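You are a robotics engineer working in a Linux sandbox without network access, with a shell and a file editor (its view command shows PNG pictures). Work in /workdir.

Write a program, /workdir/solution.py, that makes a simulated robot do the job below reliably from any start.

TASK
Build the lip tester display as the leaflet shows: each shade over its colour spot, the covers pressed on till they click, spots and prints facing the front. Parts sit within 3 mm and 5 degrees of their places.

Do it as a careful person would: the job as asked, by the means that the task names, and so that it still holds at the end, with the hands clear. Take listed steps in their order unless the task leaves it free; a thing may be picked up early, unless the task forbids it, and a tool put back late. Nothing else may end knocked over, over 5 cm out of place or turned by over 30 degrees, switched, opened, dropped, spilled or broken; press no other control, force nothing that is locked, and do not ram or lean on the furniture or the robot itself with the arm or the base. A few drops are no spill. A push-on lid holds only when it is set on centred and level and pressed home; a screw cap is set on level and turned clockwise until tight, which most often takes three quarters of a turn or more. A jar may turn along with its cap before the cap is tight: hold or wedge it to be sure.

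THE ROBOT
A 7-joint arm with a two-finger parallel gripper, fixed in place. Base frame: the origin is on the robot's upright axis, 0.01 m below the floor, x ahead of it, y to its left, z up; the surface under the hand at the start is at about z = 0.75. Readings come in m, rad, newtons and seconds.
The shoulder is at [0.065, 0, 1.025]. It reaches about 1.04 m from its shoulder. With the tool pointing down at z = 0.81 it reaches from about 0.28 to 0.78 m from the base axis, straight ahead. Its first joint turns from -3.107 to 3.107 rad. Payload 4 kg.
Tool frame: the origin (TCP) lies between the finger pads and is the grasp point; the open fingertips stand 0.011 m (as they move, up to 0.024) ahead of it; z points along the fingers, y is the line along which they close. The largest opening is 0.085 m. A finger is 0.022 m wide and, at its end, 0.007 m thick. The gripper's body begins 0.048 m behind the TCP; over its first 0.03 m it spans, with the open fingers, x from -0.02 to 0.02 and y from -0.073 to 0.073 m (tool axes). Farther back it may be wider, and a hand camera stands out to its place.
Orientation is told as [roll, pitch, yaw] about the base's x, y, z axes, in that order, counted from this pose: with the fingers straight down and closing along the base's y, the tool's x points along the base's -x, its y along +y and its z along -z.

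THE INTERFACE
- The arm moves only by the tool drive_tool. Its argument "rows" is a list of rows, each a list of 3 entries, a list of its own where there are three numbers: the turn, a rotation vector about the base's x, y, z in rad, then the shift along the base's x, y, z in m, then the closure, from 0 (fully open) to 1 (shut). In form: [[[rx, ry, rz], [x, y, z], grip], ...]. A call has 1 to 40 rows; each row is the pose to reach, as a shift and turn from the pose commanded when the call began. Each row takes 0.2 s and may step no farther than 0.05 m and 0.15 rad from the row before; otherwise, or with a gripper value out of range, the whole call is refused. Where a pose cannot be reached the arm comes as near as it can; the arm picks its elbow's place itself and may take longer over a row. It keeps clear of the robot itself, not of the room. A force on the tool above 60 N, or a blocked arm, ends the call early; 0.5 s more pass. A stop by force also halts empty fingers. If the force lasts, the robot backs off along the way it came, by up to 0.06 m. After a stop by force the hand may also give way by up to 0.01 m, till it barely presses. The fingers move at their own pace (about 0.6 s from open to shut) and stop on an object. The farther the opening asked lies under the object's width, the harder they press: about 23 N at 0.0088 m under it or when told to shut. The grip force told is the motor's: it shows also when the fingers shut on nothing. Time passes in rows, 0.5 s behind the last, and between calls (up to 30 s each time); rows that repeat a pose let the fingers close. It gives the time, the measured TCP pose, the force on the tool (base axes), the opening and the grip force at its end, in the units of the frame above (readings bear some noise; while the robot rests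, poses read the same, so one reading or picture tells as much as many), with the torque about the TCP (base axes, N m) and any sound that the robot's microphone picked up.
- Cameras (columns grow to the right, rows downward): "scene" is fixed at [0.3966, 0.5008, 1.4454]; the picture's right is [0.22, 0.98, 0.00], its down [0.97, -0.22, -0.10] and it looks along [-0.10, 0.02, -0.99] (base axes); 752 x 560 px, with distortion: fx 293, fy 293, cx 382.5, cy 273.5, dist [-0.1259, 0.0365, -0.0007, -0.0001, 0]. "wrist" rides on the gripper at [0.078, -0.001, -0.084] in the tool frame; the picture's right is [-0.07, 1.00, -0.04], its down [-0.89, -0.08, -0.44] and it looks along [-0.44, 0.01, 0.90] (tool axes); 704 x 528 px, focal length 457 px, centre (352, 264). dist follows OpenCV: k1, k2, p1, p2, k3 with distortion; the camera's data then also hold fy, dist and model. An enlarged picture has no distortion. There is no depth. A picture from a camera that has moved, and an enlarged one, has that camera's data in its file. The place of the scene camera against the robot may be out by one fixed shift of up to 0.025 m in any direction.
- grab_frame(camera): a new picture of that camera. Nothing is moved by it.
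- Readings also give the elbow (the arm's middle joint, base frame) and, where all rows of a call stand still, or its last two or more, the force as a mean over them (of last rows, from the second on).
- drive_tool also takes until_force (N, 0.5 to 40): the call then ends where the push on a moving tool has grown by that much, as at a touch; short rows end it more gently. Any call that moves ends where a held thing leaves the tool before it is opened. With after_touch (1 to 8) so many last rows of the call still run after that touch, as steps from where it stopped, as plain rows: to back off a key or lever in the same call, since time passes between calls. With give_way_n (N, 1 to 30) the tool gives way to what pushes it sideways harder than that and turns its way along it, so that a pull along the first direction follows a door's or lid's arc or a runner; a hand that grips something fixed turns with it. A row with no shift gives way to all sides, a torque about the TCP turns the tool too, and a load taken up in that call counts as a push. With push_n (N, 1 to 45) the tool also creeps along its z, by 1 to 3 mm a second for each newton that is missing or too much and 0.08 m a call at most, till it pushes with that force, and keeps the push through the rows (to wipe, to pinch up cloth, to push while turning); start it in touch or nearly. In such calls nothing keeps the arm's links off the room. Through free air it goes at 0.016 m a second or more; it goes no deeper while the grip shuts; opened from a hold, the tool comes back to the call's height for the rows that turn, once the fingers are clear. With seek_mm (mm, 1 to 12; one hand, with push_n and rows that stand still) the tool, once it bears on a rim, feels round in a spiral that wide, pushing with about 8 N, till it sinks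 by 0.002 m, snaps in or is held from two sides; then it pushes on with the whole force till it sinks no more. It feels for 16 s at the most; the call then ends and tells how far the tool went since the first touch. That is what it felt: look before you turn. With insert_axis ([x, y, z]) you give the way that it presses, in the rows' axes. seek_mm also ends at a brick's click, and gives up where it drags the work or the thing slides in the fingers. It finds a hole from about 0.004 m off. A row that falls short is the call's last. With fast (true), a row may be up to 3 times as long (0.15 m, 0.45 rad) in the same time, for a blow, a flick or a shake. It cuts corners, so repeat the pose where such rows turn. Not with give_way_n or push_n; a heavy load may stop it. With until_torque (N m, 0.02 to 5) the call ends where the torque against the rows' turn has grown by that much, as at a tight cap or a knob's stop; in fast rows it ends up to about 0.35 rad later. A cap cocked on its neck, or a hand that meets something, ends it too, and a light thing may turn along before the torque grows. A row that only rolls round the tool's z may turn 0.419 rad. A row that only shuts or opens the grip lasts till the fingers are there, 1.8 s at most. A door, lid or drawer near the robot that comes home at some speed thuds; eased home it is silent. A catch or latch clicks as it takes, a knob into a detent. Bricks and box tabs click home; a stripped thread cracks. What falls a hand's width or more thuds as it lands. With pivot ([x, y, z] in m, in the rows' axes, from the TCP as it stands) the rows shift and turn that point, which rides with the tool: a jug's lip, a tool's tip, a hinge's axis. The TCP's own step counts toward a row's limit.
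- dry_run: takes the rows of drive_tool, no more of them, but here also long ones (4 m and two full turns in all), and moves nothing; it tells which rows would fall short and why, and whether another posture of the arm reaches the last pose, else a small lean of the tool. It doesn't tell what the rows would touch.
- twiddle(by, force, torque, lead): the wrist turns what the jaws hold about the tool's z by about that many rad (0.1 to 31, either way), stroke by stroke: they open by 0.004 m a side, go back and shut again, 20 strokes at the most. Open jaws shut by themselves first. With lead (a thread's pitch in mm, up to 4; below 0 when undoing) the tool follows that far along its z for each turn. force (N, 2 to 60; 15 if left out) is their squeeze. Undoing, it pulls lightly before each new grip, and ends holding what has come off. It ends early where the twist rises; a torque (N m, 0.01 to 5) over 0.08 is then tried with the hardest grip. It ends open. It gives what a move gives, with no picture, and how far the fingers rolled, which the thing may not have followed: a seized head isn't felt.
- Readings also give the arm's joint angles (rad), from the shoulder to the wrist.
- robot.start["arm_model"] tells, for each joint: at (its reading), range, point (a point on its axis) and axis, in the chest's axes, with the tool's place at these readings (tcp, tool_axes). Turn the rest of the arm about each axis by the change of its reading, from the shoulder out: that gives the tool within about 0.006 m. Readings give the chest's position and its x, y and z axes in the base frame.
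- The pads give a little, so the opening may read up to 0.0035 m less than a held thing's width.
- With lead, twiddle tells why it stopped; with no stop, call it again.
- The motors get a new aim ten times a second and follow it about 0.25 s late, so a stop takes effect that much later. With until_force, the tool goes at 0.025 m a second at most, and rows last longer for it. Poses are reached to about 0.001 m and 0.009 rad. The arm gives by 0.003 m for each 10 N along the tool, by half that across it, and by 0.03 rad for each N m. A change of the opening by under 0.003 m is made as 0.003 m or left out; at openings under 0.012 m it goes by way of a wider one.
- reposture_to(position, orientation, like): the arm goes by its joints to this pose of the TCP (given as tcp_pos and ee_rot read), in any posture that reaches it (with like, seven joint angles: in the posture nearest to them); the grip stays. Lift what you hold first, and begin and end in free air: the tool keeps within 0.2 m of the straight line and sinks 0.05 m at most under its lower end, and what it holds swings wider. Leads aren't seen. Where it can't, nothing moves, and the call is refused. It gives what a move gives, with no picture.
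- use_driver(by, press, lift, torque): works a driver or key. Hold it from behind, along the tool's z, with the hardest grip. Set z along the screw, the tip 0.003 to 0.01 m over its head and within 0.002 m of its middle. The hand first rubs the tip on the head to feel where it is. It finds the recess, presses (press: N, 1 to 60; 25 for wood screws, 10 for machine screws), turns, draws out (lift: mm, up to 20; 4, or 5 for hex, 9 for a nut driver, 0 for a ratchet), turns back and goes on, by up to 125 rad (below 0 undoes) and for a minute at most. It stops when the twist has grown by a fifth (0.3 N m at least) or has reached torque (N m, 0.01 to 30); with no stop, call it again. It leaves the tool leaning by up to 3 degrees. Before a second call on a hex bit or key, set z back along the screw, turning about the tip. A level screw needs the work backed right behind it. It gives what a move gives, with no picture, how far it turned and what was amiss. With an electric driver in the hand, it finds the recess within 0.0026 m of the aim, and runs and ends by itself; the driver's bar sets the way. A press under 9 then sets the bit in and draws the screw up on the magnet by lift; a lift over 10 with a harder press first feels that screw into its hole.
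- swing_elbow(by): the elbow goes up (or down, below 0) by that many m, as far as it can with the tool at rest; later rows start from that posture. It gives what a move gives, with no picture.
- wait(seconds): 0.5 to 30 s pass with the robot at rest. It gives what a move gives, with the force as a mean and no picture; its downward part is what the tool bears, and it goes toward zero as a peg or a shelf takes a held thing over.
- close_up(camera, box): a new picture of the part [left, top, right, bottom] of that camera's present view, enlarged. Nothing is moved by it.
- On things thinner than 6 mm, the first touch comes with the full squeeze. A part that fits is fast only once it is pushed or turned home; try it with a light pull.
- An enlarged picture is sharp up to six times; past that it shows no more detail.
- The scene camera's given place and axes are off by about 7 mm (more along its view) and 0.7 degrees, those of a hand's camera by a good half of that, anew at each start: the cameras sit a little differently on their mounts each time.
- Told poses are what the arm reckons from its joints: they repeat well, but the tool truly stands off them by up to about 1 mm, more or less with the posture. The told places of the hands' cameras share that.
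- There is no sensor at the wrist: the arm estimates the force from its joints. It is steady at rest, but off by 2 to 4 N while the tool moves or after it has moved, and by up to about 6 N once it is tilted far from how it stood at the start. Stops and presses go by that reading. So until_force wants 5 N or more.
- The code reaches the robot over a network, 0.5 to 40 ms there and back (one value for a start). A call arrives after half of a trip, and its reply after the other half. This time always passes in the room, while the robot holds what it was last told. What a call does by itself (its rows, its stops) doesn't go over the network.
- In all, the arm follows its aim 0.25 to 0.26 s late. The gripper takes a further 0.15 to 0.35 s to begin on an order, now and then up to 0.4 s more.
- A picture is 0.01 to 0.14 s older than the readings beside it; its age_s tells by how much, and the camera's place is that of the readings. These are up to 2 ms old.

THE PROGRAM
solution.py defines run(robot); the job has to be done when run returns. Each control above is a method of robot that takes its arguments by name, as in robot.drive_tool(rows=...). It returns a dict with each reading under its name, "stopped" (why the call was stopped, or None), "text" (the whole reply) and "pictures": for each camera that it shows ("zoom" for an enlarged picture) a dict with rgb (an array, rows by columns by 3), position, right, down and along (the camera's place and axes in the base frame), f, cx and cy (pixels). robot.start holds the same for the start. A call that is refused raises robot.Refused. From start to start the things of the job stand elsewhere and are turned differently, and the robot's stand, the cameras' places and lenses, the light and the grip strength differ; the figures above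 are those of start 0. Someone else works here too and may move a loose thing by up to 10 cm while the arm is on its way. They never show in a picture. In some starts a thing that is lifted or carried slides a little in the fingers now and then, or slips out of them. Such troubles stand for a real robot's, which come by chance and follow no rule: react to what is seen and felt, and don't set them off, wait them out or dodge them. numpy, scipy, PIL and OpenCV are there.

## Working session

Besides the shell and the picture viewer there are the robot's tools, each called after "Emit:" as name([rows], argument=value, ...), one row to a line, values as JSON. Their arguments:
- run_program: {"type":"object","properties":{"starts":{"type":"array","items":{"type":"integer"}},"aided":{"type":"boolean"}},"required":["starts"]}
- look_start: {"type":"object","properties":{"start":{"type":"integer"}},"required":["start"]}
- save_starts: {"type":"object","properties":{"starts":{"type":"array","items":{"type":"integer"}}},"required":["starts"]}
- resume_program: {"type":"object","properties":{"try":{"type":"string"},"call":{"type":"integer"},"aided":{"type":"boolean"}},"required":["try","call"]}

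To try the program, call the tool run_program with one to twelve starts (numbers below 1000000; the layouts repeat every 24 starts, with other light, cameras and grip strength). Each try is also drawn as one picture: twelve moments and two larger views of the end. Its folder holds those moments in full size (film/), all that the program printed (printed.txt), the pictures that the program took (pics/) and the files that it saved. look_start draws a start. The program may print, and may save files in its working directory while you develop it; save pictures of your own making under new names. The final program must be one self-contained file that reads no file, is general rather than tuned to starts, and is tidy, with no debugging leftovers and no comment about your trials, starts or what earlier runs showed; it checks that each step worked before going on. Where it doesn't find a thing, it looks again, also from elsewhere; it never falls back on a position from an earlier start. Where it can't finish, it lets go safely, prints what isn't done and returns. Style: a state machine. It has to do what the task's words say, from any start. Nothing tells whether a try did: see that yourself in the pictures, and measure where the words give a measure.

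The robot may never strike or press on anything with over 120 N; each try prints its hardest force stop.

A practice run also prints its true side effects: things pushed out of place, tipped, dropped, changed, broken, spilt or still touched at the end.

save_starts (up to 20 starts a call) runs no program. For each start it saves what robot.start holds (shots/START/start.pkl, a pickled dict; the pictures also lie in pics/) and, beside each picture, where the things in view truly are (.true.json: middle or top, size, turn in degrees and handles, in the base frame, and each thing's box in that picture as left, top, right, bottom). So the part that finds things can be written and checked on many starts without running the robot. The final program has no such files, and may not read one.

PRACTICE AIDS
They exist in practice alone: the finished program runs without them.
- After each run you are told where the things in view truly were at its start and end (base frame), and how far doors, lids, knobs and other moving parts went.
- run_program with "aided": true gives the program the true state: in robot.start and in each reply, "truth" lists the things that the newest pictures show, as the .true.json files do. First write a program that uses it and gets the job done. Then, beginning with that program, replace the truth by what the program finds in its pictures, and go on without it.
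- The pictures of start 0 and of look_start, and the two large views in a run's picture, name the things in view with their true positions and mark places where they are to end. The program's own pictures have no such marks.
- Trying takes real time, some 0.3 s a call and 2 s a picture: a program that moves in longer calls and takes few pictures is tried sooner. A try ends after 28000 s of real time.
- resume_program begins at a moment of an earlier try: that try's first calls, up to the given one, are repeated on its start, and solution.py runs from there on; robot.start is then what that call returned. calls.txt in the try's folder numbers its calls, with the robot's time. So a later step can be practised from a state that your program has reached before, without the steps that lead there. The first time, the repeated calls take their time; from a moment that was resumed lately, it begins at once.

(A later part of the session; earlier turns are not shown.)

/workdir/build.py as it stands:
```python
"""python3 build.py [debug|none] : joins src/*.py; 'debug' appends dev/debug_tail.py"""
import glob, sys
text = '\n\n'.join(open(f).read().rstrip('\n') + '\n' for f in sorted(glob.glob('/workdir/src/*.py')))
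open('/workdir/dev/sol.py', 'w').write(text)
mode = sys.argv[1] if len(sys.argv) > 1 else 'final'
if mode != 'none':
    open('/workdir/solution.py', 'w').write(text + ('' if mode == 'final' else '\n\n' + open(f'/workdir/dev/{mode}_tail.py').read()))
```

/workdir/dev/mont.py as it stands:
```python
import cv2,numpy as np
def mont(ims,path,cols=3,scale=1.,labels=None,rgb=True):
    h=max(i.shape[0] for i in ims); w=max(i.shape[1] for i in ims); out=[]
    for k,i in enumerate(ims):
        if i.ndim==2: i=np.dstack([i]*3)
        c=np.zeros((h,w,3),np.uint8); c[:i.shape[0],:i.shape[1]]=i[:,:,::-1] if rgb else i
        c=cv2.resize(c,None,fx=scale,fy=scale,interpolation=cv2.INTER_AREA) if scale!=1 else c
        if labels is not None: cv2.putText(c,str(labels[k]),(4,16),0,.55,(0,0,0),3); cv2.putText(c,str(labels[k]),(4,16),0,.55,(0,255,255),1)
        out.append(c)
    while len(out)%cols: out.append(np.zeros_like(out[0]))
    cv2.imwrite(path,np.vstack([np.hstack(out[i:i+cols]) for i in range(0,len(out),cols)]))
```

```bash
cd /workdir && cat src/30_vision.py && python3 build.py debug
```

```text
# ---------------------------------------------------------------- pictures

class View:
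    """A picture of the wrist camera. The mount is the correction of the camera's told pose, shared by all views."""

    def __init__(self, picture, mount, blockers=()):
        axes = np.array([picture['right'], picture['down'], picture['along']]).T
        self.told = pose(picture['position'], turn(rotvec_of(axes)))
        self.mount, self.blockers = mount, list(blockers)
        self.focal, self.middle = picture['f'], np.array([picture['cx'], picture['cy']]) - 0.5
        self.rgb = np.asarray(picture['rgb'])
        self.size = np.array(self.rgb.shape[1::-1])
        self.tones = cv2.GaussianBlur(np.sqrt(self.rgb.astype(np.float32) + 6) * 16, (0, 0), 0.7)
        self.grain = np.median(np.linalg.norm(self.tones[::4, 2::4] - self.tones[::4, :-2:4], axis=2)) / 2

    @property
    def frame(self):
        return self.told @ self.mount

    @property
    def eye(self):
        return self.frame[:3, 3]

    def project(self, points):
        local = apply(inverse(self.frame), points)
        return local[..., :2] / np.maximum(local[..., 2:], 1e-3) * self.focal + self.middle

    def rays(self, pixels):
        return unit(np.c_[(pixels - self.middle) / self.focal, np.ones(len(pixels))] @ self.frame[:3, :3].T)

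    def frames(self, points, border=4):
        pixels = self.project(points)
        return np.all((pixels > border) & (pixels < self.size - 1 - border), -1)

    def sees(self, points, solids=(), own=()):
        """Which points are in the picture and hidden by nothing known."""
        return self.frames(points) & in_sight(points, self.eye, [(own, -0.0007), (solids, 0), (self.blockers, 0.0007)])

    def colours(self, points):
        pixels = self.project(points).astype(np.float32).reshape(-1, points.shape[-2], 2)
        found = cv2.remap(self.rgb, pixels, None, cv2.INTER_LINEAR, borderMode=cv2.BORDER_REPLICATE)
        return found.reshape(points.shape).astype(float)

    def edges_near(self, points, directions, reach):
        """Looks across each model edge. Gives the pixels found, the normals, the offsets and the strengths."""
        pixels = self.project(points)
        along = unit(self.project(points + directions * 1e-4) - pixels)
        across = along[:, ::-1] * [-1, 1]
        span = int(np.ceil(max(2.5, reach * self.focal / np.linalg.norm(points.mean(0) - self.eye))))
        steps = np.arange(-span - 2, span + 3)
        grid = (pixels[:, None, None] + steps[:, None] * across[:, None, None]
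                + np.arange(-2, 3)[:, None, None] * along[:, None, None]).astype(np.float32)
        patch = cv2.remap(self.tones, grid.reshape(-1, len(steps), 2), None, cv2.INTER_LINEAR,
                          borderMode=cv2.BORDER_REPLICATE).reshape(len(points), 5, len(steps), 3)
        profile = patch.mean(1)
        slope = np.linalg.norm(profile[:, 2:] - profile[:, :-2], axis=2) / 2
        askew = np.linalg.norm(patch[:, 3] - patch[:, 1], axis=2)[:, 2:-2] / 2
        here = slope[:, 1:-1]
        peaks = np.where((here >= slope[:, :-2]) & (here >= slope[:, 2:]) & (askew < 0.5 * here + self.grain), here, 0)
        best = (np.sqrt(peaks) * np.exp(-0.5 * (steps[2:-2] / span) ** 2)).argmax(1)
        rows = np.arange(len(points))
        before, top, after = (slope[rows, best + k] for k in range(3))
        offset = steps[best + 2] + np.clip((before - after) / np.minimum(before - 2 * top + after, -1e-6) / 2, -0.5, 0.5)
        return pixels + offset[:, None] * across, across, offset, peaks[rows, best] / (1.2 + 1.5 * self.grain)

    def from_above(self, corner, cell, size):
        """The picture laid on the level plane through the corner of a grid, and where it is valid."""
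        local = inverse(self.frame)
        plane = np.c_[local[:3, 0] * cell, local[:3, 1] * cell, apply(local, corner)]
        warp = np.array([[self.focal, 0, self.middle[0]], [0, self.focal, self.middle[1]], [0, 0, 1]]) @ plane
        valid = np.zeros(self.rgb.shape[:2], np.uint8)
        valid[4:-4, 4:-4] = 1
        for solid in self.blockers:
            corners = Solid(solid.frame, solid.half + 0.003).surface(1.0)
            if apply(local, corners)[:, 2].min() > 0.005:
                cv2.fillConvexPoly(valid, cv2.convexHull(self.project(corners).astype(np.int32)), 0)
        blur = 0.4 * cell * self.focal / (self.eye[2] - corner[2])
        tones = cv2.GaussianBlur(self.tones, (0, 0), blur) if blur > 0.5 else self.tones
        flags = cv2.INTER_LINEAR | cv2.WARP_INVERSE_MAP
        return cv2.warpPerspective(tones, warp, size, flags=flags), cv2.warpPerspective(valid, warp, size, flags=flags)


def in_sight(points, eye, groups):
    """Which points the eye can see past groups of (solids, margin)."""
    clear = np.ones(len(points), bool)
    middle = points.mean(0)
    spread, way = np.linalg.norm(points - middle, axis=1).max(), unit(eye - middle)
    for solids, margin in groups:
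        for solid in solids:
            offset = solid.centre - middle
            if offset @ offset - (offset @ way) ** 2 < (solid.radius + spread + 0.004) ** 2:
                clear &= ~solid.hides(points, eye, margin)
    return clear


def freedom(shifts=(), turns=()):
    """The ways in which a fit may move a part, each as long as it is likely to be."""
    return np.array([np.r_[v, 0, 0, 0] for v in shifts] + [np.r_[0, 0, 0, v] for v in turns])


def resting(part, slack=0.005, rise=0.0003, lean=0.0):
    """The freedom of a part that rests on something."""
    return freedom([X * slack, Y * slack, Z * rise], [Z * slack / np.ptp(part.kind.skin) * 3, X * lean, Y * lean])


def edge_equations(part, view, points, directions, reach):
    """For each edge found: its place, the gradient and size of its miss, and its weight."""
    places = apply(part.frame, points * part.scale)
    pixels, across, _, strength = view.edges_near(places, directions @ part.frame[:3, :3].T, reach)
    normals = unit(np.cross(view.rays(pixels), view.rays(pixels + across[:, ::-1] * [-1, 1])))
    noise = np.hypot(0.0003, 0.7 * np.linalg.norm(places.mean(0) - view.eye) / view.focal)
    weight = np.clip(strength - 0.8, 0, 1) * min(1.0, 30 / len(points)) / noise ** 2
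    return places, normals, ((places - view.eye) * normals).sum(1), weight


def visible_edges(part, views, solids):
    found, own = [], part.solids()
    for view in views:
        points, directions = part.edges(view.eye)
        places = apply(part.frame, points * part.scale)
        if view.frames(places).sum() >= 8:
            seen = view.sees(places, solids, own)
            if seen.sum() >= 8:
                found.append((view, points[seen], directions[seen]))
    return found


def agreement(part, sightings):
    """The share of the part's visible edges that the pictures bear out."""
    marks = [np.zeros(4)]
    for view, points, directions in sightings:
        places = apply(part.frame, points * part.scale)
        _, _, offset, strength = view.edges_near(places, directions @ part.frame[:3, :3].T, 0.001)
        near = np.abs(offset) < max(1.2, 0.0011 * view.focal / np.linalg.norm(places.mean(0) - view.eye))
        marks.append(near * np.clip(strength - 0.5, 0, 1))
    return np.concatenate(marks).mean()


def fit(part, views, ways, solids=(), reach=0.004, sizing=0.0, mounting=0.0):
    """Moves a part until its edges lie on those in the pictures, and notes how well they then agree.

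    With sizing its scale is fitted too, with mounting the camera's mount.
    """
    total = np.zeros(len(ways) + 7)
    reaches = [r for r in (0.016, 0.012, 0.008, 0.006, 0.004, 0.003, 0.002, 0.0015, 0.001) if r <= reach]
    sightings = visible_edges(part, views, solids)
    for span in reaches if sightings else ():
        rows, misses, weights, centre = [], [], [], part.centre
        for view, points, directions in sightings:
            places, normals, miss, weight = edge_equations(part, view, points, directions, span)
            camera = view.frame[:3, :3]
            rows.append(np.c_[np.c_[normals, np.cross(places - centre, normals)] @ ways.T,
                              ((places - part.frame[:3, 3]) * normals).sum(1) * sizing,
                              -normals @ camera * 0.004 * mounting,
                              -np.cross(places - view.eye, normals) @ camera * 0.008 * mounting])
            misses.append(miss)
            weights.append(weight)
        rows, misses, weights = np.vstack(rows), np.concatenate(misses), np.concatenate(weights)
        step = np.zeros(len(total))
        for softness in (1.0, 0.6, 0.4, 0.4):
            trust = weights / (1 + ((misses + rows @ step) / (softness * span)) ** 2) ** 2
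            step = -np.linalg.solve((rows.T * trust) @ rows + np.eye(len(total)), (rows.T * trust) @ misses + total)
        total += step
        motion = step[:-7] @ ways
        part.frame = shifted(turned(part.frame, motion[3:], centre), motion[:3])
        part.scale *= 1 + step[-7] * sizing
        if mounting:
            views[0].mount[:] = views[0].mount @ pose(step[-6:-3] * 0.004 * mounting, turn(step[-3:] * 0.008 * mounting))
    part.match = agreement(part, visible_edges(part, views, solids) if reach > 0.002 else sightings)
    return part


def fit_held(part, view, tool):
    """The part as the view shows it in the fingers, where it may have sagged, or swung about their pads."""
    pad, axis = apply(tool, Z * 0.012), tool[:3, 1]

    def support(trial):
        crosswise = [(view, points[keep], directions[keep]) for _, points, directions in visible_edges(trial, [view], ())
                     for keep in [np.abs(directions @ trial.frame[:3, :3].T @ axis) > 0.5] if keep.any()]
        return (agreement(trial, crosswise) - 0.3) * sum(len(points) for _, points, _ in crosswise) ** 0.5

    def settled(angle, sag, slack):
        trial = part.at(shifted(turned(part.frame, axis * angle, pad), -Z * sag))
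        ways = np.vstack([freedom([Z * slack, tool[:3, 0] * (0.0005 + 0.006 * abs(angle)), axis * 0.0005]),
                          np.r_[np.cross(axis, trial.centre - pad), axis] * 20 * slack])
        return fit(trial, [view], ways, reach=max(0.0015, slack))

    firm = settled(0, 0, 0.0001)
    loose = max((settled(angle, sag, 0.003) for angle in np.arange(-5, 6) * 0.14 for sag in (-0.004, 0, 0.004, 0.008)), key=support)
    return firm if support(firm) > 0.75 * support(loose) or loose.match < 0.55 else loose


BLUISH = unit([-0.4, -0.3, 1])


class Chart:
    """The directions of edges on level planes, averaged over views, in which parts are searched by template."""

    def __init__(self, views, low, high, cell):
        self.views, self.low, self.cell = views, np.array(low[:2], float), cell
        self.size = tuple(int(n) for n in np.ceil((np.array(high[:2]) - self.low) / cell))
        self.layers = {}

    def layer(self, height):
        key = round(height / 0.002)
        if key not in self.layers:
            total, count = 0, 0
            for view in self.views:
                tones, valid = view.from_above(np.r_[self.low, height], self.cell, self.size)
                dx, dy = (cv2.Sobel(tones, cv2.CV_32F, i, 1 - i, scale=1 / 8) for i in (1, 0))
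                xx, yy, xy = (np.einsum('ijk,ijk->ij', a, b) for a, b in ((dx, dx), (dy, dy), (dx, dy)))
                valid = cv2.erode(valid, np.ones((3, 3))).astype(np.float32)
                total = total + np.dstack([xx - yy, 2 * xy]) * (valid / (xx + yy + (3 + view.grain) ** 2))[..., None]
                count = count + valid
            self.layers[key] = (total / (count + 0.3)[..., None]).astype(np.float32)
        return self.layers[key]

    def outline_scores(self, part, yaws):
        """For each yaw, how well the part's level edges fit at each cell."""
        points, directions = part.edges(Z * 100)
        places, directions = apply(part.frame, points * part.scale), directions @ part.frame[:3, :3].T
        keep = (np.abs(directions[:, 2]) < 0.1) & (places[:, 2] > part.skin()[:, 2].min() + 0.003)
        places, directions = places[keep], directions[keep]
        half = int(np.linalg.norm(places[:, :2], axis=1).max() / self.cell) + 2
        heights = places[:, 2].round(4)
        layers = {h: cv2.copyMakeBorder(self.layer(h), *[half] * 4, cv2.BORDER_CONSTANT) for h in set(heights)}
        for yaw in yaws:
            cells = np.round((places @ turn(Z * yaw).T)[:, :2] / self.cell).astype(int) + half
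            angle = 2 * (np.arctan2(directions[:, 1], directions[:, 0]) + yaw)
            score = 0
            for height, layer in layers.items():
                template, mine = np.zeros((2 * half + 1, 2 * half + 1, 2), np.float32), heights == height
                np.add.at(template, (cells[mine, 1], cells[mine, 0]), -np.c_[np.cos(angle), np.sin(angle)][mine])
                score = score + cv2.matchTemplate(layer, template / len(places), cv2.TM_CCORR)
            yield score

    def stripe_scores(self, part, yaws):
        """For each yaw, how far a patch the size of the lying tube stands out in colour from all round it."""
        tones, valid = zip(*(view.from_above(np.r_[self.low, part.centre[2]], self.cell, self.size) for view in self.views))
        tones = sum(t * v[..., None] for t, v in zip(tones, valid)) / np.maximum(sum(valid), 1)[..., None]
        tones -= 0.8 * tones.mean(2, keepdims=True)
        length, radius = np.array([part.kind.height / 2, part.kind.solids[0].half[0]]) * part.scale / self.cell
        half = int(length + 2 * radius)
        y, x = np.mgrid[-half:half + 1, -half:half + 1]
        covered = cv2.erode(np.minimum(sum(valid), 1), np.ones((half, half)))
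        for yaw in yaws:
            along, across = (x * np.cos(yaw) + y * np.sin(yaw)) / length, (y * np.cos(yaw) - x * np.sin(yaw)) / radius
            middle = (np.abs(along) < 0.8) & (np.abs(across) < 0.8)
            around = [(np.abs(along) < 0.8) & (np.abs(across - side) < 0.35) for side in (-1.45, 1.45)]
            around += [(np.abs(along - side) < 0.15) & (np.abs(across) < 0.8) for side in (-1.15, 1.15)]
            steps = np.array([cv2.filter2D(tones, -1, middle / middle.sum() - patch / patch.sum()) for patch in around])
            steps = (steps * (BLUISH if part.kind is COVER else unit(steps.sum(0)))).sum(3)
            yield covered * (steps[:2].min(0) + steps.min(0))

    def search(self, part, yaws, count):
        """The best places for a part whose middle is at x = y = 0, as copies of it, shifted and turned about z."""
        best, best_yaw = np.zeros(self.size[::-1], np.float32), np.zeros(self.size[::-1])
        scores = self.stripe_scores if part.kind.tubes and not part.upright else self.outline_scores
        for yaw, score in zip(yaws, scores(part, yaws)):
            best_yaw[score > best] = yaw
            best = np.maximum(best, score)
        found = []
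        for _ in range(count):
            _, score, _, (i, j) = cv2.minMaxLoc(best)
            if score <= 0:
                break
            place = np.r_[self.low + np.array([i, j]) * self.cell, 0]
            found.append(part.at(pose(place, turn(Z * best_yaw[j, i])) @ part.frame))
            found[-1].match = score
            cv2.circle(best, (i, j), int(0.012 / self.cell), 0, -1)
        return found
```

Emit:
run_program(starts=[0,1,2,3,4,5], aided=true)

```text
start 0: the program ran to its end; ended at 1242 s after 844 calls; force stops 0; side effects: none; picture: runs/020_start0/film.png
truly, at the start (base frame, m): display base middle [0.51, 0.435, 0.762], turned 121.0 degrees; stepped side panel middle [0.404, 0.658, 0.801], turned -145.0 degrees; stepped side panel middle [0.37, 0.635, 0.801], turned -145.0 degrees; lipstick bar middle [0.259, 0.577, 0.759], turned 128.0 degrees; gloss bar middle [0.135, 0.545, 0.759], turned 124.0 degrees; header card middle [0.435, 0.681, 0.86], turned 125.0 degrees; price strip middle [0.338, 0.613, 0.775], turned -55.0 degrees; matt lipstick middle [0.822, 0.253, 0.785], turned 54.0 degrees; matt lipstick middle [0.704, 0.302, 0.785], turned -123.0 degrees; matt lipstick middle [0.61, 0.481, 0.785], turned -76.0 degrees; matt lipstick middle [0.656, 0.404, 0.785], turned -149.0 degrees; sealed lip gloss middle [0.608, 0.248, 0.798], turned -54.0 degrees; sealed lip gloss middle [0.639, 0.217, 0.798], turned -14.0 degrees; sealed lip gloss middle [0.671, 0.186, 0.798], turned -74.0 degrees; sealed lip gloss middle [0.577, 0.279, 0.798], turned -83.0 degrees; wand cup middle [0.414, 0.336, 0.783], turned 60.0 degrees
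truly, at the end (base frame, m): display base middle [0.51, 0.435, 0.762], turned 121.0 degrees; stepped side panel middle [0.552, 0.345, 0.804], turned 121.0 degrees; stepped side panel middle [0.451, 0.516, 0.804], turned 121.0 degrees; lipstick bar middle [0.524, 0.445, 0.805], turned 121.0 degrees; gloss bar middle [0.483, 0.42, 0.847], turned 121.0 degrees; header card middle [0.435, 0.681, 0.86], turned 125.0 degrees; price strip middle [0.338, 0.612, 0.775], turned -55.0 degrees; matt lipstick middle [0.556, 0.391, 0.836], turned 71.0 degrees; matt lipstick middle [0.535, 0.427, 0.836], turned -145.0 degrees; matt lipstick middle [0.514, 0.463, 0.836], turned 51.0 degrees; matt lipstick middle [0.493, 0.499, 0.836], turned -149.0 degrees; sealed lip gloss middle [0.514, 0.366, 0.886], turned 1.0 degrees; sealed lip gloss middle [0.493, 0.402, 0.886], turned 46.0 degrees; sealed lip gloss middle [0.472, 0.438, 0.886], turned -12.0 degrees; sealed lip gloss middle [0.451, 0.474, 0.886], turned -41.0 degrees; wand cup middle [0.414, 0.336, 0.783], turned 60.0 degrees
pick: the lipstick bar slipped out of the fingers
insert: the lipstick does not go into its place
align: the lipstick has slid in the fingers
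carry: the lipstick cannot be set down as it is held
align: the lipstick has slid in the fingers
carry: the lipstick cannot be set down as it is held
press: the cover did not click
press: the cover did not click
press: the cover did not click
press: the cover did not click
approach: the cover is not where it was
press: the cover did not click
press: the cover did not click
press: the cover did not click
press: the cover did not click
press: the cover did not click
choose: no grip brings a wand cup to its place
choose: no grip brings a wand cup to its place
choose: no grip brings a wand cup to its place
choose: no grip brings a wand cup to its place
Not done: 1 x wand cup, 1 x price strip, 1 x header card

start 1: the program ran to its end; ended at 921 s after 572 calls; force stops 0; side effects: none; picture: runs/020_start1/film.png
truly, at the start (base frame, m): display base middle [0.465, 0.456, 0.756], turned -151.0 degrees; stepped side panel middle [0.37, 0.717, 0.796], turned -148.0 degrees; stepped side panel middle [0.335, 0.695, 0.796], turned -148.0 degrees; lipstick bar middle [0.233, 0.605, 0.753], turned 138.0 degrees; gloss bar middle [0.196, 0.526, 0.753], turned 127.0 degrees; header card middle [0.404, 0.738, 0.856], turned 122.0 degrees; price strip middle [0.301, 0.674, 0.769], turned -58.0 degrees; matt lipstick middle [0.398, 0.261, 0.779], turned 104.0 degrees; matt lipstick middle [0.718, 0.3, 0.779], turned 4.0 degrees; matt lipstick middle [0.507, 0.134, 0.779], turned -166.0 degrees; matt lipstick middle [0.643, 0.388, 0.779], turned 64.0 degrees; sealed lip gloss middle [0.66, 0.213, 0.793], turned -116.0 degrees; sealed lip gloss middle [0.636, 0.251, 0.793], turned 167.0 degrees; sealed lip gloss middle [0.684, 0.175, 0.793], turned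 35.0 degrees; sealed lip gloss middle [0.611, 0.289, 0.793], turned 109.0 degrees; wand cup middle [0.46, 0.125, 0.777], turned -81.0 degrees
truly, at the end (base frame, m): display base middle [0.465, 0.456, 0.756], turned -151.0 degrees; stepped side panel middle [0.381, 0.398, 0.799], turned -151.0 degrees; stepped side panel middle [0.559, 0.498, 0.799], turned -151.0 degrees; lipstick bar middle [0.458, 0.471, 0.8], turned -151.0 degrees; gloss bar middle [0.482, 0.428, 0.844], turned -150.0 degrees; header card middle [0.404, 0.738, 0.856], turned 122.0 degrees; price strip middle [0.301, 0.674, 0.769], turned -58.0 degrees; matt lipstick middle [0.515, 0.503, 0.832], turned 0.0 degrees; matt lipstick middle [0.402, 0.44, 0.832], turned -4.0 degrees; sealed lip gloss middle [0.539, 0.46, 0.883], turned -101.0 degrees; sealed lip gloss middle [0.501, 0.438, 0.883], turned -178.0 degrees; sealed lip gloss middle [0.464, 0.417, 0.883], turned 65.0 degrees; sealed lip gloss middle [0.426, 0.395, 0.883], turned 123.0 degrees; wand cup middle [0.46, 0.125, 0.777], turned -81.0 degrees; lipstick cover middle [0.439, 0.461, 0.851], turned -89.0 degrees; lipstick cover middle [0.521, 0.312, 0.755], turned -83.0 degrees
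pick: the fingers met something on their way to the lipstick bar
insert: the lipstick does not go into its place
choose: no grip brings a cover to its place
choose: no grip brings a cover to its place
choose: no grip brings a cover to its place
choose: no grip brings a cover to its place
Not done: 1 x cover, 1 x wand cup, 1 x price strip, 1 x header card

start 2: the program ran to its end; ended at 463 s after 296 calls; force stops 0; side effects: none; picture: runs/020_start2/film.png
truly, at the start (base frame, m): display base middle [0.438, 0.402, 0.745], turned 130.0 degrees; stepped side panel middle [0.37, 0.704, 0.784], turned -143.0 degrees; stepped side panel middle [0.337, 0.679, 0.784], turned -143.0 degrees; lipstick bar middle [0.18, 0.574, 0.742], turned -55.0 degrees; gloss bar middle [0.26, 0.602, 0.742], turned -58.0 degrees; header card middle [0.402, 0.728, 0.843], turned 127.0 degrees; price strip middle [0.306, 0.656, 0.758], turned -53.0 degrees; matt lipstick middle [0.331, 0.325, 0.768], turned -28.0 degrees; matt lipstick middle [0.549, 0.086, 0.768], turned -179.0 degrees; matt lipstick middle [0.713, 0.18, 0.768], turned 35.0 degrees; matt lipstick middle [0.552, 0.532, 0.768], turned -44.0 degrees; sealed lip gloss middle [0.644, 0.309, 0.781], turned -78.0 degrees; sealed lip gloss middle [0.708, 0.248, 0.781], turned -167.0 degrees; sealed lip gloss middle [0.612, 0.339, 0.781], turned -42.0 degrees; sealed lip gloss middle [0.676, 0.278, 0.781], turned 93.0 degrees; wand cup middle [0.561, 0.488, 0.766], turned -77.0 degrees
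truly, at the end (base frame, m): display base middle [0.438, 0.402, 0.745], turned 130.0 degrees; stepped side panel middle [0.494, 0.319, 0.787], turned 130.0 degrees; stepped side panel middle [0.367, 0.472, 0.787], turned 130.0 degrees; lipstick bar middle [0.45, 0.411, 0.788], turned 130.0 degrees; gloss bar middle [0.28, 0.61, 0.742], turned -48.0 degrees; header card middle [0.402, 0.728, 0.843], turned 127.0 degrees; price strip middle [0.306, 0.656, 0.758], turned -53.0 degrees; matt lipstick middle [0.331, 0.325, 0.768], turned -28.0 degrees; matt lipstick middle [0.549, 0.086, 0.768], turned -179.0 degrees; matt lipstick middle [0.713, 0.18, 0.768], turned 35.0 degrees; matt lipstick middle [0.552, 0.532, 0.768], turned -44.0 degrees; sealed lip gloss middle [0.644, 0.309, 0.781], turned -78.0 degrees; sealed lip gloss middle [0.708, 0.248, 0.781], turned -167.0 degrees; sealed lip gloss middle [0.612, 0.339, 0.781], turned -42.0 degrees; sealed lip gloss middle [0.676, 0.278, 0.781], turned 93.0 degrees; wand cup middle [0.561, 0.488, 0.766], turned -77.0 degrees
carry: the gloss bar slipped out of the fingers
carry: the gloss bar slipped out of the fingers
choose: no grip brings a gloss bar to its place
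choose: no grip brings a gloss bar to its place
choose: no grip brings a gloss bar to its place
Not done: 1 x gloss bar, 4 x lipstick, 4 x lip gloss, 4 x cover, 1 x wand cup, 1 x price strip, 1 x header card

start 3: the program ran to its end; ended at 854 s after 518 calls; force stops 0; side effects: none; picture: runs/020_start3/film.png
truly, at the start (base frame, m): display base middle [0.609, 0.066, 0.744], turned 108.0 degrees; stepped side panel middle [0.625, 0.303, 0.779], turned -179.0 degrees; stepped side panel middle [0.588, 0.303, 0.779], turned -179.0 degrees; lipstick bar middle [0.471, 0.357, 0.741], turned 87.0 degrees; gloss bar middle [0.329, 0.362, 0.741], turned -97.0 degrees; header card middle [0.66, 0.304, 0.833], turned 91.0 degrees; price strip middle [0.552, 0.302, 0.755], turned -89.0 degrees; matt lipstick middle [0.353, -0.12, 0.765], turned -126.0 degrees; matt lipstick middle [0.392, 0.106, 0.765], turned -20.0 degrees; matt lipstick middle [0.383, -0.186, 0.765], turned 44.0 degrees; matt lipstick middle [0.442, 0.132, 0.765], turned -178.0 degrees; sealed lip gloss middle [0.554, -0.25, 0.776], turned -146.0 degrees; sealed lip gloss middle [0.576, -0.173, 0.776], turned -94.0 degrees; sealed lip gloss middle [0.565, -0.211, 0.776], turned 155.0 degrees; sealed lip gloss middle [0.588, -0.134, 0.776], turned -168.0 degrees; wand cup middle [0.667, -0.2, 0.763], turned -91.0 degrees
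truly, at the end (base frame, m): display base middle [0.609, 0.066, 0.744], turned 108.0 degrees; stepped side panel middle [0.572, 0.149, 0.782], turned 108.0 degrees; stepped side panel middle [0.629, -0.023, 0.782], turned 108.0 degrees; lipstick bar middle [0.623, 0.07, 0.783], turned 108.0 degrees; gloss bar middle [0.581, 0.056, 0.821], turned 108.0 degrees; header card middle [0.66, 0.304, 0.833], turned 91.0 degrees; price strip middle [0.552, 0.302, 0.755], turned -89.0 degrees; matt lipstick middle [0.641, 0.015, 0.811], turned -94.0 degrees; matt lipstick middle [0.629, 0.052, 0.811], turned 13.0 degrees; matt lipstick middle [0.617, 0.088, 0.811], turned 123.0 degrees; matt lipstick middle [0.593, 0.122, 0.815], turned -134.0 degrees; sealed lip gloss middle [0.554, -0.25, 0.776], turned -146.0 degrees; sealed lip gloss middle [0.576, -0.173, 0.776], turned -94.0 degrees; sealed lip gloss middle [0.565, -0.211, 0.776], turned 155.0 degrees; sealed lip gloss middle [0.588, -0.134, 0.776], turned -168.0 degrees; wand cup middle [0.667, -0.2, 0.763], turned -91.0 degrees
insert: the lipstick does not go into its place
carry: the lipstick cannot be set down as it is held
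align: the lipstick has slid in the fingers
insert: the lipstick does not go into its place
align: the lipstick has slid in the fingers
check: the lipstick does not sit in its place
Not done: 1 x lipstick, 4 x lip gloss, 4 x cover, 1 x wand cup, 1 x price strip, 1 x header card

start 4: the program ran to its end; ended at 553 s after 316 calls; force stops 0; side effects: none; picture: runs/020_start4/film.png
truly, at the start (base frame, m): display base middle [0.307, 0.462, 0.758], turned 52.0 degrees; stepped side panel middle [0.222, 0.733, 0.794], turned 56.0 degrees; stepped side panel middle [0.201, 0.702, 0.794], turned -124.0 degrees; lipstick bar middle [0.087, 0.53, 0.755], turned 140.0 degrees; gloss bar middle [0.118, 0.613, 0.755], turned -56.0 degrees; header card middle [0.242, 0.763, 0.848], turned 146.0 degrees; price strip middle [0.181, 0.672, 0.77], turned -34.0 degrees; matt lipstick middle [0.516, 0.139, 0.779], turned 1.0 degrees; matt lipstick middle [0.396, 0.614, 0.779], turned -134.0 degrees; matt lipstick middle [0.471, 0.546, 0.779], turned -112.0 degrees; matt lipstick middle [0.345, 0.215, 0.779], turned 34.0 degrees; sealed lip gloss middle [0.469, 0.373, 0.791], turned 36.0 degrees; sealed lip gloss middle [0.429, 0.382, 0.791], turned 160.0 degrees; sealed lip gloss middle [0.509, 0.364, 0.791], turned 52.0 degrees; sealed lip gloss middle [0.548, 0.354, 0.791], turned -56.0 degrees; wand cup middle [0.689, 0.392, 0.777], turned -139.0 degrees
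truly, at the end (base frame, m): display base middle [0.307, 0.462, 0.758], turned 52.0 degrees; stepped side panel middle [0.222, 0.733, 0.794], turned 56.0 degrees; stepped side panel middle [0.247, 0.392, 0.803], turned 52.0 degrees; lipstick bar middle [0.087, 0.53, 0.755], turned 140.0 degrees; gloss bar middle [0.118, 0.613, 0.755], turned -56.0 degrees; header card middle [0.242, 0.763, 0.848], turned 146.0 degrees; price strip middle [0.181, 0.672, 0.77], turned -34.0 degrees; matt lipstick middle [0.516, 0.139, 0.779], turned 1.0 degrees; matt lipstick middle [0.396, 0.614, 0.779], turned -134.0 degrees; matt lipstick middle [0.471, 0.546, 0.779], turned -112.0 degrees; matt lipstick middle [0.345, 0.215, 0.779], turned 34.0 degrees; sealed lip gloss middle [0.469, 0.373, 0.791], turned 36.0 degrees; sealed lip gloss middle [0.429, 0.382, 0.791], turned 160.0 degrees; sealed lip gloss middle [0.509, 0.364, 0.791], turned 52.0 degrees; sealed lip gloss middle [0.548, 0.354, 0.791], turned -56.0 degrees; wand cup middle [0.689, 0.392, 0.777], turned -139.0 degrees
insert: the side panel does not go into its place
align: the side panel has slid in the fingers
align: the side panel has slid in the fingers
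align: the side panel has slid in the fingers
align: the side panel has slid in the fingers
insert: the side panel does not go into its place
align: the side panel has slid in the fingers
align: the side panel has slid in the fingers
Not done: 2 x side panel, 1 x lipstick bar, 1 x gloss bar, 4 x lipstick, 4 x lip gloss, 4 x cover, 1 x wand cup, 1 x price strip, 1 x header card

start 5: the program ran to its end; ended at 1464 s after 803 calls; force stops 0; side effects: none; picture: runs/020_start5/film.png
truly, at the start (base frame, m): display base middle [0.334, 0.566, 0.749], turned -134.0 degrees; stepped side panel middle [0.217, 0.789, 0.785], turned -133.0 degrees; stepped side panel middle [0.191, 0.762, 0.785], turned -133.0 degrees; lipstick bar middle [0.129, 0.651, 0.746], turned 158.0 degrees; gloss bar middle [0.043, 0.583, 0.746], turned 155.0 degrees; header card middle [0.242, 0.815, 0.839], turned 137.0 degrees; price strip middle [0.167, 0.736, 0.761], turned -43.0 degrees; matt lipstick middle [0.437, 0.336, 0.77], turned 112.0 degrees; matt lipstick middle [0.381, 0.31, 0.77], turned 148.0 degrees; matt lipstick middle [0.399, 0.258, 0.77], turned 136.0 degrees; matt lipstick middle [0.569, 0.541, 0.77], turned -102.0 degrees; sealed lip gloss middle [0.584, 0.436, 0.782], turned 44.0 degrees; sealed lip gloss middle [0.53, 0.497, 0.782], turned 69.0 degrees; sealed lip gloss middle [0.557, 0.467, 0.782], turned 87.0 degrees; sealed lip gloss middle [0.503, 0.527, 0.782], turned -42.0 degrees; wand cup middle [0.271, 0.369, 0.768], turned 28.0 degrees
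truly, at the end (base frame, m): display base middle [0.334, 0.566, 0.749], turned -134.0 degrees; stepped side panel middle [0.278, 0.494, 0.788], turned -134.0 degrees; stepped side panel middle [0.405, 0.626, 0.788], turned -134.0 degrees; lipstick bar middle [0.325, 0.577, 0.789], turned -134.0 degrees; gloss bar middle [0.357, 0.546, 0.827], turned -134.0 degrees; header card middle [0.057, 0.595, 0.765], turned 138.0 degrees; price strip middle [0.318, 0.635, 0.764], turned -134.0 degrees; matt lipstick middle [0.365, 0.619, 0.817], turned -174.0 degrees; matt lipstick middle [0.338, 0.591, 0.817], turned -167.0 degrees; matt lipstick middle [0.311, 0.564, 0.817], turned 177.0 degrees; matt lipstick middle [0.284, 0.536, 0.817], turned -154.0 degrees; sealed lip gloss middle [0.396, 0.587, 0.863], turned 105.0 degrees; sealed lip gloss middle [0.37, 0.56, 0.863], turned 39.0 degrees; sealed lip gloss middle [0.343, 0.532, 0.863], turned 107.0 degrees; sealed lip gloss middle [0.317, 0.504, 0.863], turned -27.0 degrees; wand cup middle [0.255, 0.559, 0.776], turned 105.0 degrees
insert: the side panel does not go into its place
align: the side panel has slid in the fingers
align: the side panel has slid in the fingers
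align: the side panel has slid in the fingers
align: the side panel has slid in the fingers
align: the side panel has slid in the fingers
insert: the lipstick does not go into its place
carry: the lipstick cannot be set down as it is held
align: the lipstick has slid in the fingers
insert: the lipstick does not go into its place
align: the lipstick has slid in the fingers
align: the lipstick has slid in the fingers
align: the price strip has slid in the fingers
insert: the price strip does not go into its place
align: the header card has slid in the fingers
insert: the header card does not go into its place
insert: the header card does not go into its place
insert: the header card does not go into its place
insert: the header card does not go into its place
insert: the header card does not go into its place
insert: the header card does not go into its place
insert: the header card does not go into its place
insert: the header card does not go into its place
carry: the header card cannot be set down as it is held
insert: the header card does not go into its place
insert: the header card does not go into its place
Not done: 1 x header card
```

```bash
cd /workdir && python3 dev/sum.py runs/020*; cat dev/pics.py
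```

```text
020_start0 calib 0.85 scale 1.049 clutter Booo |P slid@141[1.8, -0.4, -2.9]t2 |P |W !!@171 drive_tool stopped in row 5: the held thing left the tool; the commanded pose is now the measured one None  {@171 forget lipstick bar [259.5 578.1 796.5] 0.94} {@171 pick the lipstick bar slipped out of the fingers} !!@175 swing_elbow None None SHORT [0.316, 0.456, -0.218, 1.824, -0.913, 0.902, 1.356] |W |B |L |L |L {@263 insert the lipstick does not go into its place} slid@270[3.4, -0.3, 8.2]t21 {@270 align the lipstick has slid in the fingers} {@274 carry the lipstick cannot be set down as it is held} slid@276[-0.3, -0.0, 6.4]t39 {@276 align the lipstick has slid in the fingers} {@276 carry the lipstick cannot be set down as it is held} slid@278[-3.6, -0.2, 4.1]t3 slid@282[-3.5, -0.2, 3.9]t3 down-4 |L |L1.4/24 shades 0.0299 0.0357 |G |G |G |G |C |C ap@417:0.62/0 {@446 press the cover did not click} {@472 press the cover did not click} {@478 follow tester tray [5.2 0. ]} {@497 press the cover did not click} {@523 press the cover did not click} |C ap@552:0.29/2 {@552 approach the cover is not where it was} {@558 follow tester tray [4.7 0. ]} |C ap@564:0.64/1 {@593 press the cover did not click} {@618 press the cover did not click} |C {@675 press the cover did not click} {@700 press the cover did not click} {@725 press the cover did not click} {@751 regrip False False} {@773 regrip False False} !!@783 swing_elbow None None SHORT [0.393, -0.113, 1.021, 1.88, 0.077, 0.864, 0.028] {@796 regrip False False} !!@804 swing_elbow None None SHORT [0.658, -0.105, 1.004, 1.874, 0.07, 0.869, 0.033] !!@807 swing_elbow None None SHORT [-1.623, -0.014, -0.726, 1.833, -0.126, 0.874, 0.216] !!@818 swing_elbow None None SHORT [0.801, 0.606, -0.136, 0.983, 0.035, 1.103, 0.068] {@821 regrip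 False False}  844 1242 real 1463 cpu 166
020_start1 calib 0.88 scale 1.076 clutter Boo !!@70 swing_elbow None None SHORT [0.883, 0.984, -0.084, 0.969, -0.372, 1.316, 0.281] |P |P1.3/24 |W {@165 pick the fingers met something on their way to the lipstick bar} {@176 forget lipstick bar [233.3 604.9 752.8] 0.14} |W |B shades 0.0115 0.0167 |L {@229 insert the lipstick does not go into its place} slid@236[-0.9, -0.3, 1.0]t9 seek12 slid@241[-0.1, -0.1, 0.3]t9 |L |L |L shades 0.0445 0.0582 |G |G |G |G |C |C al@433:0.63/1 |C {@476 regrip False False} {@498 regrip False False} !!@506 swing_elbow None None SHORT [0.845, -0.147, 0.993, 1.916, 0.143, 0.81, -0.087] !!@509 swing_elbow None None SHORT [0.29, -0.124, 0.911, 1.916, 0.077, 0.803, -0.026] {@522 regrip False False} !!@530 swing_elbow None None SHORT [0.782, -0.169, 1.059, 1.918, 0.183, 0.812, -0.122] !!@533 swing_elbow None None SHORT [0.358, -0.171, 1.068, 1.915, 0.185, 0.819, -0.136] {@546 regrip False False} !!@554 swing_elbow None None SHORT [0.843, -0.168, 1.058, 1.916, 0.201, 0.817, -0.147] !!@557 swing_elbow None None SHORT [0.44, -0.188, 1.087, 1.922, 0.213, 0.81, -0.162] !!@560 swing_elbow None None SHORT [-0.379, 0.588, 0.466, 1.068, -0.407, 1.061, 0.269]  572  921 real 1043 cpu 144
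020_start2 calib 0.90 scale 1.047 clutter oo |P |P slid@157[-0.3, -0.7, -3.9]t0 down4 |W |B !!@184 drive_tool stopped in row 4: the held thing left the tool; the commanded pose is now the measured one None  {@184 forget gloss bar [267.6 594. 844.1] 0.96} {@184 carry the gloss bar slipped out of the fingers} |B !!@203 drive_tool stopped in row 7: the held thing left the tool; the commanded pose is now the measured one None  {@204 forget gloss bar [410.9 381.6 884.7] 0.97} {@204 carry the gloss bar slipped out of the fingers} {@216 regrip False False} {@242 forget header card [400.2 726.8 842.9] 0.41} {@248 regrip False False} {@270 regrip False False} !!@278 swing_elbow None None SHORT [0.824, -0.08, 1.117, 1.815, 0.127, 0.986, -0.23] !!@281 swing_elbow None None SHORT [0.623, -0.126, 1.304, 1.803, 0.195, 1.007, -0.293] !!@284 swing_elbow None None SHORT [-0.428, 0.658, 0.471, 0.878, -0.328, 1.285, 0.045]  296  463 real 495 cpu 78
020_start3 !!@32 swing_elbow None None SHORT [2.084, 0.052, 0.944, 2.169, 0.848, 1.018, -1.517] calib 0.92 scale 0.950 clutter Boo !!@113 swing_elbow None None SHORT [0.367, 0.417, 0.321, 2.15, 0.483, 0.677, -0.874] |P |P |W |B |L |L |L {@247 insert the lipstick does not go into its place} {@252 carry the lipstick cannot be set down as it is held} slid@254[0.7, 0.1, -5.9]t8 {@254 align the lipstick has slid in the fingers} |L |L {@301 insert the lipstick does not go into its place} slid@308[2.4, 0.0, 6.1]t23 {@308 align the lipstick has slid in the fingers} slid@314[1.7, 0.1, 12.2]t17 slid@318[1.5, -0.8, 12.1]t17 down-3 ch@321:0.52/4 {@325 check the lipstick does not sit in its place} {@335 forget lipstick [605.3 125.1 811.6] 0.38} !!@435 swing_elbow None None SHORT [0.887, 0.358, 0.585, 2.353, 0.499, 0.3, -0.855] !!@462 swing_elbow None None SHORT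 [0.082, -0.003, -1.037, 1.773, -0.086, 1.004, 0.101]  518  853 real 903 cpu 163
020_start4 calib 0.93 scale 0.970 clutter oB !!@66 swing_elbow None None SHORT [1.194, 0.99, -0.117, 0.953, -0.175, 1.33, 0.154] |P {@140 insert the side panel does not go into its place} slid@147[-3.6, 0.7, 1.9]t14 {@147 align the side panel has slid in the fingers} slid@153[14.2, 0.2, 1.8]t17 {@153 align the side panel has slid in the fingers} slid@159[0.1, 0.0, -2.9]t1 {@159 align the side panel has slid in the fingers} slid@165[14.7, 0.2, -1.5]t41 {@165 align the side panel has slid in the fingers} seek21 slid@176[-0.2, -0.8, -3.0]t1 {@176 insert the side panel does not go into its place} slid@183[-0.7, 0.1, -9.8]t16 {@183 align the side panel has slid in the fingers} slid@189[13.6, -0.5, -3.9]t27 {@189 align the side panel has slid in the fingers} slid@195[4.0, -0.0, -0.5]t9 slid@199[3.8, 0.8, -1.7]t9 down7 {@211 forget side panel [242.7 396.5 796.8] 0.46}  316  552 real 620 cpu 112
020_start5 calib 0.94 scale 0.963 clutter B !!@66 swing_elbow None None SHORT [0.298, 0.197, -0.946, 2.147, -0.517, 0.264, 0.761] |P {@144 insert the side panel does not go into its place} slid@151[10.5, 0.4, -1.3]t15 {@151 align the side panel has slid in the fingers} slid@157[2.1, 0.2, -4.7]t2 {@157 align the side panel has slid in the fingers} slid@163[1.3, -0.2, -6.8]t3 {@163 align the side panel has slid in the fingers} slid@169[2.8, -0.1, -3.8]t2 slid@173[1.5, -0.4, -3.5]t2 down4 |P slid@194[2.0, 0.2, -4.8]t0 {@194 align the side panel has slid in the fingers} |P1.4/24 slid@216[-3.0, -0.0, -6.7]t1 {@216 align the side panel has slid in the fingers} |W |B |L |L |L seek9 {@307 insert the lipstick does not go into its place} {@312 carry the lipstick cannot be set down as it is held} slid@314[7.4, 0.7, 1.2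]t26 {@314 align the lipstick has slid in the fingers} |L {@345 insert the lipstick does not go into its place} slid@352[6.7, -0.7, 2.1]t24 {@352 align the lipstick has slid in the fingers} slid@358[-1.1, -0.3, 1.9]t13 {@358 align the lipstick has slid in the fingers} |L |L shades 0.0424 0.0552 |G |G |G |G |C |C |C |C seek19 |U {@612 slide panel rack 21 from home [67.9 0.2]} {@622 follow panel rack [5. 0.]} {@622 slide panel rack 14 from home [144.1 0.2]} {@632 follow panel rack [9.8 0.1]} {@632 slide panel rack 5 from home [184.4 0.1]} |S slid@641[1.1, 0.4, -0.2]t11 {@641 align the price strip has slid in the fingers} slid@647[1.6, -0.0, -4.0]t11 slid@651[2.0, 0.4, -4.5]t11 down5 {@651 insert the price strip does not go into its place} slid@658[1.3, 0.1, -3.7]t11 slid@662[1.3, -0.3, -3.9]t11 down3 |H pi@670:0.65/0 slid@674[0.3, 0.2, -5.4]t1 {@674 align the header card has slid in the fingers} slid@680[-8.9, 0.1, -7.8]t6 seek16 slid@685[-9.8, 0.4, -7.6]t7 down16 {@685 insert the header card does not go into its place} slid@692[-9.5, 0.3, -7.8]t6 seek16 slid@697[-9.6, 0.4, -7.5]t7 down16 {@697 insert the header card does not go into its place} !!@702 swing_elbow None None SHORT [-0.026, 0.15, -1.285, 2.154, -0.449, 0.321, 0.684] slid@705[-9.0, -0.0, -7.2]t6 seek21 slid@710[-9.9, 0.1, -8.1]t6 down21 {@710 insert the header card does not go into its place} !!@715 swing_elbow None None SHORT [0.098, 0.103, -1.121, 2.154, -0.614, 0.356, 0.843] slid@718[-9.2, -0.2, -7.4]t6 seek20 slid@723[-9.7, -0.6, -7.8]t6 down21 {@723 insert the header card does not go into its place} slid@730[-10.1, -0.4, -7.3]t7 seek20 slid@735[-10.9, -0.3, -7.5]t6 down20 {@735 insert the header card does not go into its place} slid@742[-10.9, -0.2, -7.6]t7 al@742:0.67/1 seek16 slid@747[-10.9, 1.1, -7.6]t7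 down16 {@747 insert the header card does not go into its place} slid@754[-11.2, 0.0, -7.2]t7 seek16 slid@759[-10.2, 0.3, -7.4]t7 down16 {@759 insert the header card does not go into its place} slid@766[-10.7, 0.2, -7.9]t7 al@766:0.66/1 seek16 slid@771[-10.9, 0.3, -7.9]t7 down16 {@771 insert the header card does not go into its place} {@776 carry the header card cannot be set down as it is held} slid@782[-4.4, -0.1, -10.9]t2 seek27 slid@787[-4.8, -0.5, -10.0]t4 down25 {@787 insert the header card does not go into its place} slid@794[-1.1, -0.6, -15.5]t1 slid@797[-0.5, -0.8, -16.5]t1 down34 {@797 insert the header card does not go into its place}  803 1464 real 1829 cpu 132
"""python3 dev/pics.py run:call[,call..] run:call.. [cols= scale=] -> /tmp/p.png ; picture at or before each call"""
import sys,glob,cv2,json
from mont import mont
def picture_files(run):
    d=glob.glob(f'/workdir/runs/{run}')[0]
    calls=[int(l.split()[0]) for l in open(d+'/calls.txt') if l.split()[0].isdigit() and l.split()[-1] in('grab_frame','close_up')]
    files=sorted([f for f in glob.glob(d+'/pics/*.png') if '/000_' not in f],key=lambda f:int(f.split('/')[-1].split('_')[0]))
    return dict(zip(calls,files))
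def picture(run,n):
    P=picture_files(run); f=P[max(c for c in P if c<=n)]
    p=json.load(open(f[:-3]+'json')); p['rgb']=cv2.imread(f)[:,:,::-1].copy(); return p
if __name__=='__main__':
    opt=dict(a.split('=') for a in sys.argv[1:] if '=' in a); ims=[];L=[]
    for a in sys.argv[1:]:
        if '=' in a: continue
        run,cs=a.split(':')
        for c in cs.split(','): ims.append(picture(run,int(c))['rgb']); L.append(run[-2:]+':'+c)
    mont(ims,'/tmp/p.png',int(opt.get('cols',3)),float(opt.get('scale',.55)),L)
```

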